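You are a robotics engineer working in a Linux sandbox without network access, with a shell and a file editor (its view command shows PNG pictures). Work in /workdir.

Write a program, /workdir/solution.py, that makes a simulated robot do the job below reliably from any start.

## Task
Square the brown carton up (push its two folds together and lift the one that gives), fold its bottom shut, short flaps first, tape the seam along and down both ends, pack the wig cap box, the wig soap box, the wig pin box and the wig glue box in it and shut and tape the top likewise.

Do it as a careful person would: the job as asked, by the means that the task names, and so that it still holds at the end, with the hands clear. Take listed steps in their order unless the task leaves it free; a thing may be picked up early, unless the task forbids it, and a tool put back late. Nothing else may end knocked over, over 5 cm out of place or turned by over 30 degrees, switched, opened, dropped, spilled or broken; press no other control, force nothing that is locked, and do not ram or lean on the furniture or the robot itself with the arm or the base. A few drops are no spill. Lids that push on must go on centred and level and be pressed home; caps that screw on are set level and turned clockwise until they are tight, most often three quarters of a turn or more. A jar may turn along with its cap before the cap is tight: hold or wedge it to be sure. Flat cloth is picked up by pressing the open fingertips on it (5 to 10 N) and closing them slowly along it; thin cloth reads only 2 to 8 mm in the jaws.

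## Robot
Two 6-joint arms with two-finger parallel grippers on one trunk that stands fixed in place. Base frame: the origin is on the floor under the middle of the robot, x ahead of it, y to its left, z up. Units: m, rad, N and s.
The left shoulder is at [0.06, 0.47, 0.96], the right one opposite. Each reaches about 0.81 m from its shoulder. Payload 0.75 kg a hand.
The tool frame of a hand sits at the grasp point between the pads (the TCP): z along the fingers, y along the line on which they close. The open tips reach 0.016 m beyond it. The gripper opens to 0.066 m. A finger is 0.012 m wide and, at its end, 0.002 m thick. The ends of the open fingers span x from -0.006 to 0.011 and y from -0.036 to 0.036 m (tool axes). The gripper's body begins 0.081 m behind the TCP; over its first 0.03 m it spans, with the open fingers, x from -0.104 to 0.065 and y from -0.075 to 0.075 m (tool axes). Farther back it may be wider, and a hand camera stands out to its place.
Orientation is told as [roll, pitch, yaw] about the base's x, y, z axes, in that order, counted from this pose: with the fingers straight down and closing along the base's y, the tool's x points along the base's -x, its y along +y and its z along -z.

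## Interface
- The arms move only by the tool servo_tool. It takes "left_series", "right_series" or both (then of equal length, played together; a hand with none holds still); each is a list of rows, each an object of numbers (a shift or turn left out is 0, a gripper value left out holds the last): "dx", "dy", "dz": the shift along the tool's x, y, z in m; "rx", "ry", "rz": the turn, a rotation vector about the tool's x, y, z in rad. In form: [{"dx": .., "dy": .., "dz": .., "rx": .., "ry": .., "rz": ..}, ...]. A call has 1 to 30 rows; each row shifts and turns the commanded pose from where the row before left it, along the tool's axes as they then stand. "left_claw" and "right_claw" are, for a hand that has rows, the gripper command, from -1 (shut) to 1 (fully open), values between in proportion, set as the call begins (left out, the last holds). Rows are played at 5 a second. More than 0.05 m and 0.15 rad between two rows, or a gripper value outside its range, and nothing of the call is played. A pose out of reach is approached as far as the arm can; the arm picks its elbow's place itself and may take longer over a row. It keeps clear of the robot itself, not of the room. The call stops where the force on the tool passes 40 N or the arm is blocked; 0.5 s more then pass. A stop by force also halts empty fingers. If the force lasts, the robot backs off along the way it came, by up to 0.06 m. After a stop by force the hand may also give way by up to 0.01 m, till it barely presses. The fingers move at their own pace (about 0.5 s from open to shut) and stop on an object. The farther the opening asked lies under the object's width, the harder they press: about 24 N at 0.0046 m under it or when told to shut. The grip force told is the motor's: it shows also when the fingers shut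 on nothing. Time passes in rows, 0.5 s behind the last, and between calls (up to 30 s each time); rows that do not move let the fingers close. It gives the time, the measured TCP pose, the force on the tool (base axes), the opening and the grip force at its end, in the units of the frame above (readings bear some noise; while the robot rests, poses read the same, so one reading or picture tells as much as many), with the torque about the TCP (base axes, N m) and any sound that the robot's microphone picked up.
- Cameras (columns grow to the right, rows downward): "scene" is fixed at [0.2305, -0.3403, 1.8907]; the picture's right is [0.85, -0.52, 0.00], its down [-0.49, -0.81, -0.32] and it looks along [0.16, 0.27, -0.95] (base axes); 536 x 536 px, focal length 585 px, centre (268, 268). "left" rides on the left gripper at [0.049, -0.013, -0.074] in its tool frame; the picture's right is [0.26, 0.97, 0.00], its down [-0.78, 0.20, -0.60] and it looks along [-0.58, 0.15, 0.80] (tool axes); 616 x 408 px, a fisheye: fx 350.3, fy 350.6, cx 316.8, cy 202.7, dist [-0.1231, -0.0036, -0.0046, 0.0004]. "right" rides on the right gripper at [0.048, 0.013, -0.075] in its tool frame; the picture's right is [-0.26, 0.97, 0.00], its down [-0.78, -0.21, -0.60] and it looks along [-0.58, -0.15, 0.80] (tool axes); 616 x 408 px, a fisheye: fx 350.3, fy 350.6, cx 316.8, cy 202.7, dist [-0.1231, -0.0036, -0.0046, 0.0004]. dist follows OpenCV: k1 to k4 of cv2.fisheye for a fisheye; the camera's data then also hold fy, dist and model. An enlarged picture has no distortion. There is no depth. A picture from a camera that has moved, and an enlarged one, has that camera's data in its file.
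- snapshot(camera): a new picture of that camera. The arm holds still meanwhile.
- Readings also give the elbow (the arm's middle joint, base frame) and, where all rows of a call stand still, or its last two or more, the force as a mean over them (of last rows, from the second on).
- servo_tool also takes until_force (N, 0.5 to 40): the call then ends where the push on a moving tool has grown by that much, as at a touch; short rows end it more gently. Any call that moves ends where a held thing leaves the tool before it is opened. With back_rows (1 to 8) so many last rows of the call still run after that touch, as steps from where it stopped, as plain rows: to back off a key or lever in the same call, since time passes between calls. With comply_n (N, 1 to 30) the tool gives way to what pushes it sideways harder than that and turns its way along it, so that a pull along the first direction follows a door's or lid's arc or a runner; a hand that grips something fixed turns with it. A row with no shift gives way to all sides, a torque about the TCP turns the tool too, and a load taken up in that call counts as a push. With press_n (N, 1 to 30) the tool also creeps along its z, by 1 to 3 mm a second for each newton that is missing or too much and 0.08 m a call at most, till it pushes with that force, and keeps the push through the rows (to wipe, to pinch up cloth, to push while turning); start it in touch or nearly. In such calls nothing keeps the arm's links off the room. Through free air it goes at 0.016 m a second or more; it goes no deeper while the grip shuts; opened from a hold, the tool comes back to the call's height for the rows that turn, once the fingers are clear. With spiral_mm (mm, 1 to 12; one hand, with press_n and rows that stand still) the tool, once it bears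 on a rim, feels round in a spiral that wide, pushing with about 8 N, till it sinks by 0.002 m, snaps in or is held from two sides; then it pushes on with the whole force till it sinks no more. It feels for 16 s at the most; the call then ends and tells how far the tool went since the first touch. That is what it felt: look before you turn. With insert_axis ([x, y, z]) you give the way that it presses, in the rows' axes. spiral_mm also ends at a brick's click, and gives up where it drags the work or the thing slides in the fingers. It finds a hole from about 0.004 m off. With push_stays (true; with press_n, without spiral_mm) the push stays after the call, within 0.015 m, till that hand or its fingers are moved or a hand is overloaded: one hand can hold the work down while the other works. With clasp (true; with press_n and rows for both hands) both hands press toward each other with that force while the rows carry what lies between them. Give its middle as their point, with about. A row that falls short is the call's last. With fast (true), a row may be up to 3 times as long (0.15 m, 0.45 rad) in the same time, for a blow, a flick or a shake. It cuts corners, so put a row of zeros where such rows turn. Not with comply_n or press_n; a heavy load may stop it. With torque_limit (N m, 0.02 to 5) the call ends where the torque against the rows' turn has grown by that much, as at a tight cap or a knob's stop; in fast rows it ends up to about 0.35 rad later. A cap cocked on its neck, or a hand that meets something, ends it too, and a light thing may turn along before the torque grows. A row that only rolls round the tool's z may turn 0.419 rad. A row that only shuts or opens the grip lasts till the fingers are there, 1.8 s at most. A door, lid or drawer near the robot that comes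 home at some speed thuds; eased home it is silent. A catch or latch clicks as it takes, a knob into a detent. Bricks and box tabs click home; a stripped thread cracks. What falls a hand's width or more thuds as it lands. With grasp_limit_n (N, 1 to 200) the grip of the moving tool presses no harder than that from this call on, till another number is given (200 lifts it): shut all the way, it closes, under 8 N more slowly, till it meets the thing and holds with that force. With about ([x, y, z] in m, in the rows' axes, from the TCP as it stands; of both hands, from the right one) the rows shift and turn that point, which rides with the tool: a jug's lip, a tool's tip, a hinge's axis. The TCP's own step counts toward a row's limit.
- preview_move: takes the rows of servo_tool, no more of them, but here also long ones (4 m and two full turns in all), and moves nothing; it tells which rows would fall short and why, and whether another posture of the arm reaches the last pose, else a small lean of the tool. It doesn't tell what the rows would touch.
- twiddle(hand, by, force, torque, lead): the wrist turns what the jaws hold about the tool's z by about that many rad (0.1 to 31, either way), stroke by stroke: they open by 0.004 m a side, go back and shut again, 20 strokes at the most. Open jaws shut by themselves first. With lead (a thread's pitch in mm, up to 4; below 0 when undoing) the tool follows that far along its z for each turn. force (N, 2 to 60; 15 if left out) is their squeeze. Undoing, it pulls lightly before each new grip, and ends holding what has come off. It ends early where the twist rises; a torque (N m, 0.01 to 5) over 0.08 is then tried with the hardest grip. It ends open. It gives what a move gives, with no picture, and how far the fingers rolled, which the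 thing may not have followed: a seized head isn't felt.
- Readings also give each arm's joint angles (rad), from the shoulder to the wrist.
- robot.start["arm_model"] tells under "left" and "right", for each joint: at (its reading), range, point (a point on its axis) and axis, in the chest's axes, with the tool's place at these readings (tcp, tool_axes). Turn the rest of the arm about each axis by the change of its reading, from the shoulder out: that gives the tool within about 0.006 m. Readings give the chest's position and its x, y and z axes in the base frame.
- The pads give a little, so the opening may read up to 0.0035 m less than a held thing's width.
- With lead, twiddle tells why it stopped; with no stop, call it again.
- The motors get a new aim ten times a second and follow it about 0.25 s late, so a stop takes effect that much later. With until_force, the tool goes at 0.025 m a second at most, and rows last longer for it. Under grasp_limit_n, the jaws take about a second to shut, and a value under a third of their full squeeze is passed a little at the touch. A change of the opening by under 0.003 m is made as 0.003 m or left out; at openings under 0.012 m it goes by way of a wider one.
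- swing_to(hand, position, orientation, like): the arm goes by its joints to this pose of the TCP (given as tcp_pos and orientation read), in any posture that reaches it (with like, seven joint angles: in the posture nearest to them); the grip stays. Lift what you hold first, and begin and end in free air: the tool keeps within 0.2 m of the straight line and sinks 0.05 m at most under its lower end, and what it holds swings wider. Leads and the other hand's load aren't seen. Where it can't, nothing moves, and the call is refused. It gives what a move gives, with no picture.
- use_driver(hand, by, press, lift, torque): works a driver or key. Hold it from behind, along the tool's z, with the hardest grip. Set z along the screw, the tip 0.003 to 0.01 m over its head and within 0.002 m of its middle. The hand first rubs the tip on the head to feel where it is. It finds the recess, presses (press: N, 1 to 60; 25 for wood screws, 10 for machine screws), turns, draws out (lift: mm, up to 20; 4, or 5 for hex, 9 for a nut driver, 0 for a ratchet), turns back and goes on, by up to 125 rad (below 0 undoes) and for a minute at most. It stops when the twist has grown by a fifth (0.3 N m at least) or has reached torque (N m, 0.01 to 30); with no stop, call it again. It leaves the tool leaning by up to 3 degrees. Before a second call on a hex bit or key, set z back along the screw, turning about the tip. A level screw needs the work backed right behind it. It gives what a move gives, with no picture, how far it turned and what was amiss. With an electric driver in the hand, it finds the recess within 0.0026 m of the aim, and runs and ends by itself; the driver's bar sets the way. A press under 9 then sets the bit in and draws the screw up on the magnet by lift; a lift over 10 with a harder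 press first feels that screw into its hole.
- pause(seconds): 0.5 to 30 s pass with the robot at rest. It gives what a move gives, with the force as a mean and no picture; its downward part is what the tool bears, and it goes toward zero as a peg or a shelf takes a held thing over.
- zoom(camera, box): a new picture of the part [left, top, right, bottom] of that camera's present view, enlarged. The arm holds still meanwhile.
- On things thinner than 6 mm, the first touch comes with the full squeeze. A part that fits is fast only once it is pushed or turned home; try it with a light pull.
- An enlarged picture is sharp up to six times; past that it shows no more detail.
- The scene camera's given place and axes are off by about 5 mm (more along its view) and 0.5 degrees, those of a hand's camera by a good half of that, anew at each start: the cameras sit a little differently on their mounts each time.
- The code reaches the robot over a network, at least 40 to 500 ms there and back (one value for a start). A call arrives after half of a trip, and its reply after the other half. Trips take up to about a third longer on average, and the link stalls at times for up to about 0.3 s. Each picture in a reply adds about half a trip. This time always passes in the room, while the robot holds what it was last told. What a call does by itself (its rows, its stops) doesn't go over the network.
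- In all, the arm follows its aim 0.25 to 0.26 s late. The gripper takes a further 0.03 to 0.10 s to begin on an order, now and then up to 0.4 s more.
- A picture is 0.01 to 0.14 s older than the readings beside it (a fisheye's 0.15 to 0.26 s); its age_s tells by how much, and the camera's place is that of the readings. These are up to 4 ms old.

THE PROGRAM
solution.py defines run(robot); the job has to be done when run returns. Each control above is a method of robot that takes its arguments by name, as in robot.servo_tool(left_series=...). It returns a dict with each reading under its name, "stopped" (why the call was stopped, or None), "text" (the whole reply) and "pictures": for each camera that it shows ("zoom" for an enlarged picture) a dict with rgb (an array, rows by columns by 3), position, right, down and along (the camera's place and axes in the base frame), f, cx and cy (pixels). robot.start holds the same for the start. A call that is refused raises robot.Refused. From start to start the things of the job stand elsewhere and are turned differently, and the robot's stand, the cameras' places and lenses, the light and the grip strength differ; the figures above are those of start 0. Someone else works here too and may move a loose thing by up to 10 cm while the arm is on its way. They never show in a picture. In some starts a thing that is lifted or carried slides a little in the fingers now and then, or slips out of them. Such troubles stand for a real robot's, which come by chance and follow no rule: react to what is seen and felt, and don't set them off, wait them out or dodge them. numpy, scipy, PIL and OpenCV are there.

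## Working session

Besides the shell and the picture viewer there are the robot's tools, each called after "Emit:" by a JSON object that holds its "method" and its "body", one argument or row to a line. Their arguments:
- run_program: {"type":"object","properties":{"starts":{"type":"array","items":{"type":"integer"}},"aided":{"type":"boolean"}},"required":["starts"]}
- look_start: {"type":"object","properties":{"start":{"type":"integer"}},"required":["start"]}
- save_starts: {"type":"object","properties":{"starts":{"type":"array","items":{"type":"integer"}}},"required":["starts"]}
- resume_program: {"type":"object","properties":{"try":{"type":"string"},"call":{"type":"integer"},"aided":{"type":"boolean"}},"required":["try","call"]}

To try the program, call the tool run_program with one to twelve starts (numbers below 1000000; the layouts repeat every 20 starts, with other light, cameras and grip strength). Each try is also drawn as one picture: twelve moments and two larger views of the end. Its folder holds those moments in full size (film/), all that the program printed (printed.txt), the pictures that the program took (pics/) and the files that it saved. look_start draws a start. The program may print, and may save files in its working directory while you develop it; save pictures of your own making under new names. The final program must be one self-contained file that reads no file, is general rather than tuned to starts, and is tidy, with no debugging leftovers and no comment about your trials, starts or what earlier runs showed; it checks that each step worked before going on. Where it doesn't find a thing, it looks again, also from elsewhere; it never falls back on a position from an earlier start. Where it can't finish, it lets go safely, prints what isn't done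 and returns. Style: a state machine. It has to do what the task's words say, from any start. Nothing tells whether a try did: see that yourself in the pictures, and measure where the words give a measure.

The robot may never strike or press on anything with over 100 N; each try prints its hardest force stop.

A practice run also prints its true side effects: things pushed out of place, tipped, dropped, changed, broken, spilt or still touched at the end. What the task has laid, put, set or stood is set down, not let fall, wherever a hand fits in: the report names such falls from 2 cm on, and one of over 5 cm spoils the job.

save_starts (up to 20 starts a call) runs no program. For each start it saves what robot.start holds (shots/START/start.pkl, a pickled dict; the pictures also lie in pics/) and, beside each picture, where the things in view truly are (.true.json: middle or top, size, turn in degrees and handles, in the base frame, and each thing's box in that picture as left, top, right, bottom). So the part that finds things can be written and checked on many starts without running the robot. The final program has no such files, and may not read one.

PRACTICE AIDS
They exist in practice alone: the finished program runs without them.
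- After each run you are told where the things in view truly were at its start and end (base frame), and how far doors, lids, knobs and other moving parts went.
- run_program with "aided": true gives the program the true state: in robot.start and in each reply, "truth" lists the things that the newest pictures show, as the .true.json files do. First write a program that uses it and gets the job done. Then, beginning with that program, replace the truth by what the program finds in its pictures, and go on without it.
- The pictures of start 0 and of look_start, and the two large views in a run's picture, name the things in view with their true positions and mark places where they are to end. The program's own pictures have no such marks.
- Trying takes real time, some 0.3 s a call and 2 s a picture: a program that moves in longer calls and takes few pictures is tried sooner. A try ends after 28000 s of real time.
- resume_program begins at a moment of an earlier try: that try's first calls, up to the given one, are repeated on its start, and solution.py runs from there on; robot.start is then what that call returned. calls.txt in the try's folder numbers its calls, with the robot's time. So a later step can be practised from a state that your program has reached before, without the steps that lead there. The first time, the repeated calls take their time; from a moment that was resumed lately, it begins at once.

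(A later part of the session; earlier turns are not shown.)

```bash
cd /workdir && ls -la src exp tools && wc -l src/*.py exp/dev*.py
```

```text
exp:
total 176
drwxr-xr-x 2 agent agent 4096 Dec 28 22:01 .
drwxr-xr-x 9 agent agent 4096 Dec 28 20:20 ..
-rw-r--r-- 1 agent agent  285 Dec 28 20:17 c1.py
-rw-r--r-- 1 agent agent  190 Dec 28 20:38 c2.py
-rw-r--r-- 1 agent agent 7146 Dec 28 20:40 dev.py
-rw-r--r-- 1 agent agent 3907 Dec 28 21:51 dev2.py
-rw-r--r-- 1 agent agent 2084 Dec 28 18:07 e1.py
-rw-r--r-- 1 agent agent 3508 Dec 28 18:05 e2.py
-rw-r--r-- 1 agent agent 2277 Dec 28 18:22 e3.py
-rw-r--r-- 1 agent agent 2841 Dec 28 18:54 e4.py
-rw-r--r-- 1 agent agent 2285 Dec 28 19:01 e5.py
-rw-r--r-- 1 agent agent 2624 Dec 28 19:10 e6.py
-rw-r--r-- 1 agent agent 3193 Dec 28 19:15 e7.py
-rw-r--r-- 1 agent agent 3863 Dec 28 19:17 e8.py
-rw-r--r-- 1 agent agent 3361 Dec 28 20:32 e9.py
-rw-r--r-- 1 agent agent 1775 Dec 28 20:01 f1.py
-rw-r--r-- 1 agent agent 2030 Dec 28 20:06 f2.py
-rw-r--r-- 1 agent agent 2016 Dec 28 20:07 f3.py
-rw-r--r-- 1 agent agent 1342 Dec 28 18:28 g1.py
-rw-r--r-- 1 agent agent 1133 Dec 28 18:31 g2.py
-rw-r--r-- 1 agent agent 1295 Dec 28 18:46 g3.py
-rw-r--r-- 1 agent agent  989 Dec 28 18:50 g4.py
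-rw-r--r-- 1 agent agent  716 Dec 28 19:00 h1.py
-rw-r--r-- 1 agent agent 1807 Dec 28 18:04 ident.py
-rw-r--r-- 1 agent agent 2728 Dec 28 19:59 p1.py
-rw-r--r-- 1 agent agent 3812 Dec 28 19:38 r1.py
-rw-r--r-- 1 agent agent 3963 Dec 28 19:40 r2.py
-rw-r--r-- 1 agent agent 2061 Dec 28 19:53 r3.py
-rw-r--r-- 1 agent agent 3315 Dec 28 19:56 r4.py
-rw-r--r-- 1 agent agent  783 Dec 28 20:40 t1.py
-rw-r--r-- 1 agent agent 1082 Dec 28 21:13 t10.py
-rw-r--r-- 1 agent agent 3093 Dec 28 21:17 t11.py
-rw-r--r-- 1 agent agent  196 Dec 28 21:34 t12.py
-rw-r--r-- 1 agent agent  323 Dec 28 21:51 t13.py
-rw-r--r-- 1 agent agent 1654 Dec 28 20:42 t2.py
-rw-r--r-- 1 agent agent 1320 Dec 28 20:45 t3.py
-rw-r--r-- 1 agent agent 1994 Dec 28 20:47 t4.py
-rw-r--r-- 1 agent agent 2671 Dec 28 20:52 t5.py
-rw-r--r-- 1 agent agent 1519 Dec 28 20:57 t6.py
-rw-r--r-- 1 agent agent 1988 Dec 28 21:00 t7.py
-rw-r--r-- 1 agent agent 1471 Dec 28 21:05 t8.py
-rw-r--r-- 1 agent agent 1591 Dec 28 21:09 t9.py
-rw-r--r-- 1 agent agent  230 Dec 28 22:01 u1.py

src:
total 68
drwxr-xr-x 2 agent agent  4096 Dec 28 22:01 .
drwxr-xr-x 9 agent agent  4096 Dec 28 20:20 ..
-rw-r--r-- 1 agent agent  3904 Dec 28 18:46 a_base.py
-rw-r--r-- 1 agent agent  8626 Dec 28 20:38 b_arms.py
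-rw-r--r-- 1 agent agent  3261 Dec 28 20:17 c_carton.py
-rw-r--r-- 1 agent agent  9125 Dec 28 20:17 d_plan.py
-rw-r--r-- 1 agent agent  2741 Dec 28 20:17 m_hands.py
-rw-r--r-- 1 agent agent  7551 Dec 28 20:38 p_flaps.py
-rw-r--r-- 1 agent agent 10690 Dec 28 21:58 q_tape.py
-rw-r--r-- 1 agent agent  3745 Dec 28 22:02 r_pack.py

tools:
total 32
drwxr-xr-x 2 agent agent 4096 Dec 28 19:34 .
drwxr-xr-x 9 agent agent 4096 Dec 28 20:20 ..
-rw-r--r-- 1 agent agent  594 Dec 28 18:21 hist.py
-rwxr-xr-x 1 agent agent  390 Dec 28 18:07 last.sh
-rw-r--r-- 1 agent agent 1069 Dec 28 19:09 lay.py
-rw-r--r-- 1 agent agent  561 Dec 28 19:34 mk.py
-rw-r--r-- 1 agent agent  645 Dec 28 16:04 mont.py
-rw-r--r-- 1 agent agent 1958 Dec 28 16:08 rect.py
  129 src/a_base.py
  183 src/b_arms.py
   63 src/c_carton.py
  182 src/d_plan.py
   68 src/m_hands.py
  128 src/p_flaps.py
  193 src/q_tape.py
   63 src/r_pack.py
  110 exp/dev.py
   60 exp/dev2.py
 1179 total
```

```bash
cd /workdir && cat src/a_base.py src/b_arms.py src/c_carton.py
```

```text
import numpy as np
import cv2
from scipy.optimize import least_squares
from scipy.spatial.transform import Rotation

X, Y, Z = np.eye(3)
HANDS = ("left", "right")
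SIDE = {"left": 1.0, "right": -1.0}
DOWN = np.diag([-1.0, 1.0, -1.0])
rad = np.radians


# ---------------------------------------------------------------- geometry

def unit(v):
    v = np.asarray(v, float)
    return v / (np.linalg.norm(v, axis=-1, keepdims=True) + 1e-12)


def rot(axis, angle=1.0):
    return cv2.Rodrigues(np.asarray(axis, float) * angle)[0]


def rotvec(R):
    return Rotation.from_matrix(R).as_rotvec()


def pose(p=(0, 0, 0), R=None):
    T = np.eye(4)
    T[:3, 3] = p
    if R is not None:
        T[:3, :3] = R
    return T


def inv(T):
    return pose(-T[:3, :3].T @ T[:3, 3], T[:3, :3].T)


def apply(T, points):
    return np.asarray(points, float) @ T[:3, :3].T + T[:3, 3]


def shifted(T, d):
    return pose(T[:3, 3] + d, T[:3, :3])


def aim(along, closing):
    """Tool axes with the fingers along one direction, closing as nearly as can be along another."""
    z = unit(along)
    y = unit(closing - z * (z @ closing))
    return np.column_stack([np.cross(y, z), y, z])


def blend(A, B, t):
    turn = rotvec(A[:3, :3].T @ B[:3, :3])
    return pose(A[:3, 3] * (1 - t) + B[:3, 3] * t, A[:3, :3] @ rot(turn, t))


def gap(A, B):
    return np.linalg.norm(A[:3, 3] - B[:3, 3]), np.linalg.norm(rotvec(A[:3, :3].T @ B[:3, :3]))


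def wrap(a, period=2 * np.pi):
    return (a + period / 2) % period - period / 2


# ---------------------------------------------------------------- arm kinematics

UPPER, ELBOW_SET, FOREARM, HAND = 0.3, 0.06, 0.3, 0.2
Q_LOW = np.array([-3.05, -1.81, 0.04, -3.05, -1.83, -3.05])
Q_HIGH = np.array([3.05, 1.22, 3.10, 3.05, 2.19, 3.05])
STRETCHED = 0.5


def shoulder(hand):
    return np.array([0.06, 0.47 * SIDE[hand], 0.96])


def forward(hand, q):
    """Tool pose for six joint angles, all counted as on the right arm."""
    base = rot(Z, q[0])
    fore = base @ rot(Y, q[1] + q[2])
    R = fore @ rot(Z, q[3]) @ rot(Y, q[4]) @ rot(Z, q[5])
    elbow = shoulder(hand) + base @ rot(Y, q[1]) @ [ELBOW_SET, 0, UPPER]
    return pose(elbow + FOREARM * fore[:, 2] + HAND * R[:, 2], R)


def inverse(hand, T, near):
    """Joint angles for a tool pose, in the wrist posture nearest to the given angles."""
    w = T[:3, 3] - HAND * T[:3, 2] - shoulder(hand)
    upper, bend = np.hypot(UPPER, ELBOW_SET), np.arctan2(ELBOW_SET, UPPER)
    elbow = np.arccos(np.clip((w @ w - upper ** 2 - FOREARM ** 2) / (2 * upper * FOREARM), -1, 1))
    lean = np.arctan2(np.hypot(w[0], w[1]), w[2])
    lean -= np.arctan2(FOREARM * np.sin(elbow), upper + FOREARM * np.cos(elbow))
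    arm = [np.arctan2(w[1], w[0]), lean - bend, elbow + bend]
    M = (rot(Z, arm[0]) @ rot(Y, arm[1] + arm[2])).T @ T[:3, :3]
    options = []
    for s in (1, -1):
        wrist = [np.arctan2(s * M[1, 2], s * M[0, 2]), s * np.arccos(np.clip(M[2, 2], -1, 1)),
                 np.arctan2(s * M[2, 1], -s * M[2, 0])]
        q = np.array(arm + wrist)
        options.append(near + wrap(q - near))
    return min(options, key=lambda q: np.abs(q - near).sum())


def room(q):
    """How far a posture keeps from the ends of the joints and from a stretched elbow."""
    return min((q - Q_LOW).min(), (Q_HIGH - q).min(), q[2] - STRETCHED)


def read_pose(reply, hand):
    R = Rotation.from_euler("xyz", reply[hand + "_orientation"]).as_matrix() @ DOWN
    return pose(reply[hand + "_tcp_pos"], R)


def read_joints(reply, hand):
    s = -SIDE[hand]
    return np.array(reply[hand + "_joint angles"])[[0, 1, 3, 4, 5, 6]] * [s, 1, 1, s, 1, s]


def rows_for(start, path):
    rows = []
    for T in path:
        step = inv(start) @ T
        values = np.r_[step[:3, 3], rotvec(step[:3, :3])]
        rows.append(dict(zip(("dx", "dy", "dz", "rx", "ry", "rz"), map(float, values))))
        start = T
    return rows


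# ---------------------------------------------------------------- motion

STIFFNESS = np.array([140.0, 110.0, 380.0, 60.0, 120.0, 20.0])
JAW = 0.066
TIP = 0.016
TABLE = 0.74


class Trouble(Exception):
    """A step did not work out."""


def yielding(hand, q, T):
    """How far each joint sags under the arm's weight, and how far its friction holds it back."""
    base, top = rot(Z, q[0]), shoulder(hand)
    out = base[:, 0]
    elbow = top + base @ rot(Y, q[1]) @ [ELBOW_SET, 0, UPPER]
    wrist, palm = T[:3, 3] - HAND * T[:3, 2], T[:3, 3] - 0.1 * T[:3, 2]
    fore = base @ rot(Y, q[1] + q[2])
    droop = np.cross(T[:3, 2], -Z)
    at_shoulder = ((palm - top) + 0.8 * (wrist - top) + 0.9 * (elbow - top)) @ out
    at_elbow = ((palm - elbow) + 0.6 * (wrist - elbow)) @ out
    sag = [0, 1 + 22.5 * at_shoulder, 14 * at_elbow, 6.5 * droop @ fore[:, 2], 4 * droop @ (fore @ rot(Z, q[3]))[:, 1], 0]
    friction = [3, 6.4 + 14.5 * abs(at_shoulder), 4.6 + 7 * abs(at_elbow), 4.5, 4, 3]
    return np.array(sag) / 1000, np.array(friction) / 1000


def torques(hand, q, T, force):
    """The joint torques with which the tool exerts a force."""
    base, top, tip = rot(Z, q[0]), shoulder(hand), T[:3, 3]
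    elbow = top + base @ rot(Y, q[1]) @ [ELBOW_SET, 0, UPPER]
    wrist, fore = tip - HAND * T[:3, 2], base @ rot(Y, q[1] + q[2])
    axes = [Z, base[:, 1], base[:, 1], fore[:, 2], (fore @ rot(Z, q[3]))[:, 1], T[:3, 2]]
    return np.array([a @ np.cross(tip - p, force) for a, p in zip(axes, [top, top, elbow, wrist, wrist, wrist])])


class Arm:
    """What was commanded of one arm, and where it was read to be."""

    def __init__(self, hand):
        self.hand = hand
        self.lead = np.zeros(6)
        self.trim = np.zeros(6)
        self.push = np.zeros(3)
        self.sent = self.goal = self.q = None

    def read(self, reply):
        self.at = read_pose(reply, self.hand)
        self.joints = inverse(self.hand, self.at, read_joints(reply, self.hand))
        self.width = reply[self.hand + "_grip_width"]
        self.force = np.array(reply[self.hand + "_contact_force"])

    def command_for(self, T):
        """The pose to ask for so that the arm, held back by its friction, comes to T."""
        q = inverse(self.hand, T, self.q)
        sag, self.friction = yielding(self.hand, q, T)
        self.lead = np.clip(self.lead + 5.0 * (q - self.q), -self.friction, self.friction)
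        self.trim *= np.exp(-np.abs(q - self.q).max() / 0.3)
        self.q, self.goal = q, T
        give = torques(self.hand, q, T, self.push) / STIFFNESS
        return forward(self.hand, q - sag + give + self.lead + self.trim)

    def restart(self, sent):
        """Go on from where the arm is, given what it was last commanded."""
        self.sent, self.goal, self.q = sent, self.at, self.joints
        self.lead, self.trim, self.push = np.zeros(6), np.zeros(6), np.zeros(3)

    def miss(self):
        return self.at[:3, 3] - self.goal[:3, 3]


class Body:
    """Both arms, moved along paths that are given in the base frame."""

    def __init__(self, robot):
        self.robot = robot
        self.arms = {hand: Arm(hand) for hand in HANDS}
        self.take(robot.start)

    def __getitem__(self, hand):
        return self.arms[hand]

    def take(self, reply):
        self.reply = reply
        for arm in self.arms.values():
            arm.read(reply)
        return reply

    def swing(self, hand, T, like=None):
        """Go by the joints to a pose; afterwards the commanded pose is known exactly."""
        arm = self[hand]
        q = inverse(hand, T, arm.joints if like is None else like)
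        sent = forward(hand, q - yielding(hand, q, T)[0])
        s = -SIDE[hand]
        angles = Rotation.from_matrix(sent[:3, :3] @ DOWN).as_euler("xyz")
        self.take(self.robot.swing_to(hand=hand, position=sent[:3, 3].tolist(), orientation=angles.tolist(),
                                      like=np.insert(q * [s, 1, 1, s, 1, s], 2, 0.0).tolist()))
        arm.restart(sent)

    def play(self, commands, claws, **options):
        """Send commanded poses as rows, with more rows put in where a step is too long for one."""
        legs = {hand: list(zip([self[hand].sent] + path, path)) for hand, path in commands.items()}
        parts = [int(max(max(d / 0.045, a / 0.14) for d, a in (gap(*leg) for leg in step))) + 1 for step in zip(*legs.values())]
        commands = {hand: [blend(A, B, (k + 1) / n) for (A, B), n in zip(legs[hand], parts) for k in range(n)] for hand in legs}
        count = sum(parts)
        for first in range(0, count, 30):
            call = dict(options)
            for hand, path in commands.items():
                arm, part = self[hand], path[first:first + 30]
                call[hand + "_series"] = rows_for(arm.sent, part)
                arm.sent = part[-1]
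                if hand in claws:
                    call[hand + "_claw"] = float(np.clip(2 * claws[hand] / JAW - 1, -1, 1))
            if self.take(self.robot.servo_tool(**call))["stopped"]:
                for hand in commands:
                    arm = self[hand]
                    arm.restart(forward(hand, arm.joints - yielding(hand, arm.joints, arm.at)[0]))
                raise Trouble("the move was stopped: %s" % self.reply["stopped"])

    def move(self, speed=0.12, claws=None, push=None, rows=1, **paths):
        """Run hands through equally many poses, in step with each other.

        push gives the force that a hand is to exert: one for the end of its path, or one for each pose.
        """
        paths = {h: [self[h].goal] + (p if isinstance(p, list) else [p]) for h, p in paths.items()}
        legs = len(next(iter(paths.values()))) - 1
        cost = [max(max(d / (0.2 * speed), a / min(0.1, speed)) for d, a in (gap(p[i], p[i + 1]) for p in paths.values()))
                for i in range(legs)]
        marks = np.r_[0, np.cumsum(np.array(cost) + 1e-6)]
        count = max(int(np.ceil(marks[-1])), rows)
        shares = np.linspace(0, 1, count + 1)[1:]
        places = np.interp(shares * marks[-1], marks, np.arange(legs + 1))
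        steps = np.minimum(places.astype(int), legs - 1)
        tracks = {h: [blend(p[i], p[i + 1], at - i) for i, at in zip(steps, places)] for h, p in paths.items()}
        for hand, track in tracks.items():
            q = self[hand].q
            for T in track:
                q, before = inverse(hand, T, q), q
                if room(q) < 0 or np.abs(q - before).max() > 0.45:
                    raise Trouble("the %s arm can't go through %s %s" % (hand, T[:3, 3].round(2), q.round(2)))
        commands = {}
        for hand, track in tracks.items():
            arm = self[hand]
            forces = np.vstack([arm.push, (push or {}).get(hand, arm.push)])
            commands[hand] = []
            for at, T in zip(places if len(forces) > 2 else shares, track):
                arm.push = np.array([np.interp(at, np.arange(len(forces)), f) for f in forces.T])
                commands[hand].append(arm.command_for(T))
        self.play(commands, claws or {})

    def settle(self, *hands, within=0.0015, tries=3):
        """Work off what the free hands still lack of their goals."""
        for _ in range(tries):
            commands = {}
            for hand in hands:
                arm = self[hand]
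                if np.linalg.norm(arm.miss()) > within:
                    lack = arm.q - arm.joints
                    turned = (lack * arm.lead < 0) & (np.abs(lack) > 0.002)
                    arm.trim += np.clip(lack, -0.03, 0.03) * np.where(turned, 0.5, 1.0)
                    arm.lead = np.where(turned, np.sign(lack) * arm.friction * 0.8, arm.lead)
                    commands[hand] = [arm.command_for(arm.goal)] * 2
            if not commands:
                return
            self.play(commands, {})

    def grip(self, rows=4, limit=None, **widths):
        options = {} if limit is None else {"grasp_limit_n": limit}
        self.play({hand: [self[hand].sent] * rows for hand in widths}, widths, **options)

    def touch(self, hand, way, most, first=0.004, step=0.004, lag=0.0035):
        """Creep on until the hand stays behind its goal; returns the pose at which it bears."""
        arm = self[hand]
        start, slack, gone = arm.goal, arm.miss() @ way, first
        while gone < most + step:
            self.move(0.03, **{hand: shifted(start, way * gone)})
            if arm.miss() @ way < min(slack, 0.0) - lag:
                reached = (arm.at[:3, 3] - start[:3, 3]) @ way
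                return shifted(start, way * reached)
            gone += step
        return None
# ---------------------------------------------------------------- the carton

LENGTH, WIDTH, HEIGHT, FLAP, CARD = 0.22, 0.15, 0.101, 0.076, 0.0035
WALLS = ("front", "left", "back", "right")
ENDS = {"lower": -1.0, "upper": 1.0}
FLAPS = [(wall, end) for end in ENDS for wall in WALLS]


class Carton:
    """Pose and shape. Its x runs along the seams to the left, its y from front to back wall, its z along the tube."""

    def __init__(self, T, corner=np.pi / 2, flaps=(0,) * 8):
        self.T, self.corner, self.flaps = T, corner, np.array(flaps, float)

    def at(self, T):
        return Carton(T, self.corner, self.flaps)

    def folded(self, walls, angle):
        """The same carton with the upper flaps of some walls at another angle."""
        flaps = self.flaps.copy()
        flaps[[FLAPS.index((wall, "upper")) for wall in walls]] = angle
        return Carton(self.T, self.corner, flaps)

    def flipped(self):
        """The same carton, told with its two ends swapped."""
        return Carton(self.T @ np.diag([1.0, -1, -1, 1]), np.pi - self.corner, self.flaps[[6, 5, 4, 7, 2, 1, 0, 3]])

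    def panels(self):
        """By name: a frame at the middle (x along the hinge, z out of the carton) and the half sizes."""
        slant = np.array([-np.cos(self.corner), np.sin(self.corner), 0])
        found = {}
        for wall, along, middle, size, half in (("front", X, -slant * WIDTH / 2, LENGTH, HEIGHT / 2),
                                                ("left", slant, X * LENGTH / 2, WIDTH, HEIGHT / 2 - CARD),
                                                ("back", -X, slant * WIDTH / 2, LENGTH, HEIGHT / 2),
                                                ("right", -slant, -X * LENGTH / 2, WIDTH, HEIGHT / 2 - CARD)):
            out = np.array([along[1], -along[0], 0])
            middle = middle + out * CARD / 2
            found[wall] = self.T @ pose(middle, np.array([along, Z, out]).T), np.array([size / 2, half, CARD / 2])
            for end, s in ENDS.items():
                angle = self.flaps[FLAPS.index((wall, end))]
                reach = s * Z * np.cos(angle) - out * np.sin(angle)
                axes = np.array([s * along, reach, out * np.cos(angle) + s * Z * np.sin(angle)]).T
                found[wall, end] = (self.T @ pose(middle + s * half * Z + reach * FLAP / 2, axes),
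                                    np.array([size / 2 - 0.001, FLAP / 2, CARD / 2]))
        return found

    def blocks(self, but=()):
        return [panel for name, panel in self.panels().items() if name not in but]

    def corners(self):
        signs = np.array([(i, j, k) for i in (-1, 1) for j in (-1, 1) for k in (-1, 1)])
        return np.concatenate([apply(T, signs * half) for T, half in self.blocks()])

    def on_table(self, R, place, lift=0.0):
        """The same carton turned to these axes, its middle over a place and its lowest edge on the table."""
        low = self.at(pose(R=R)).corners()[:, 2].min()
        return self.at(pose([place[0], place[1], TABLE + lift - low], R))

    def on_flap(self, wall, r, off=0.0):
        """A point on the outside of an upper flap, this far from the middle of its hinge."""
        return apply(self.panels()[wall, "upper"][0], [0, r - FLAP / 2, CARD / 2 + off])
```

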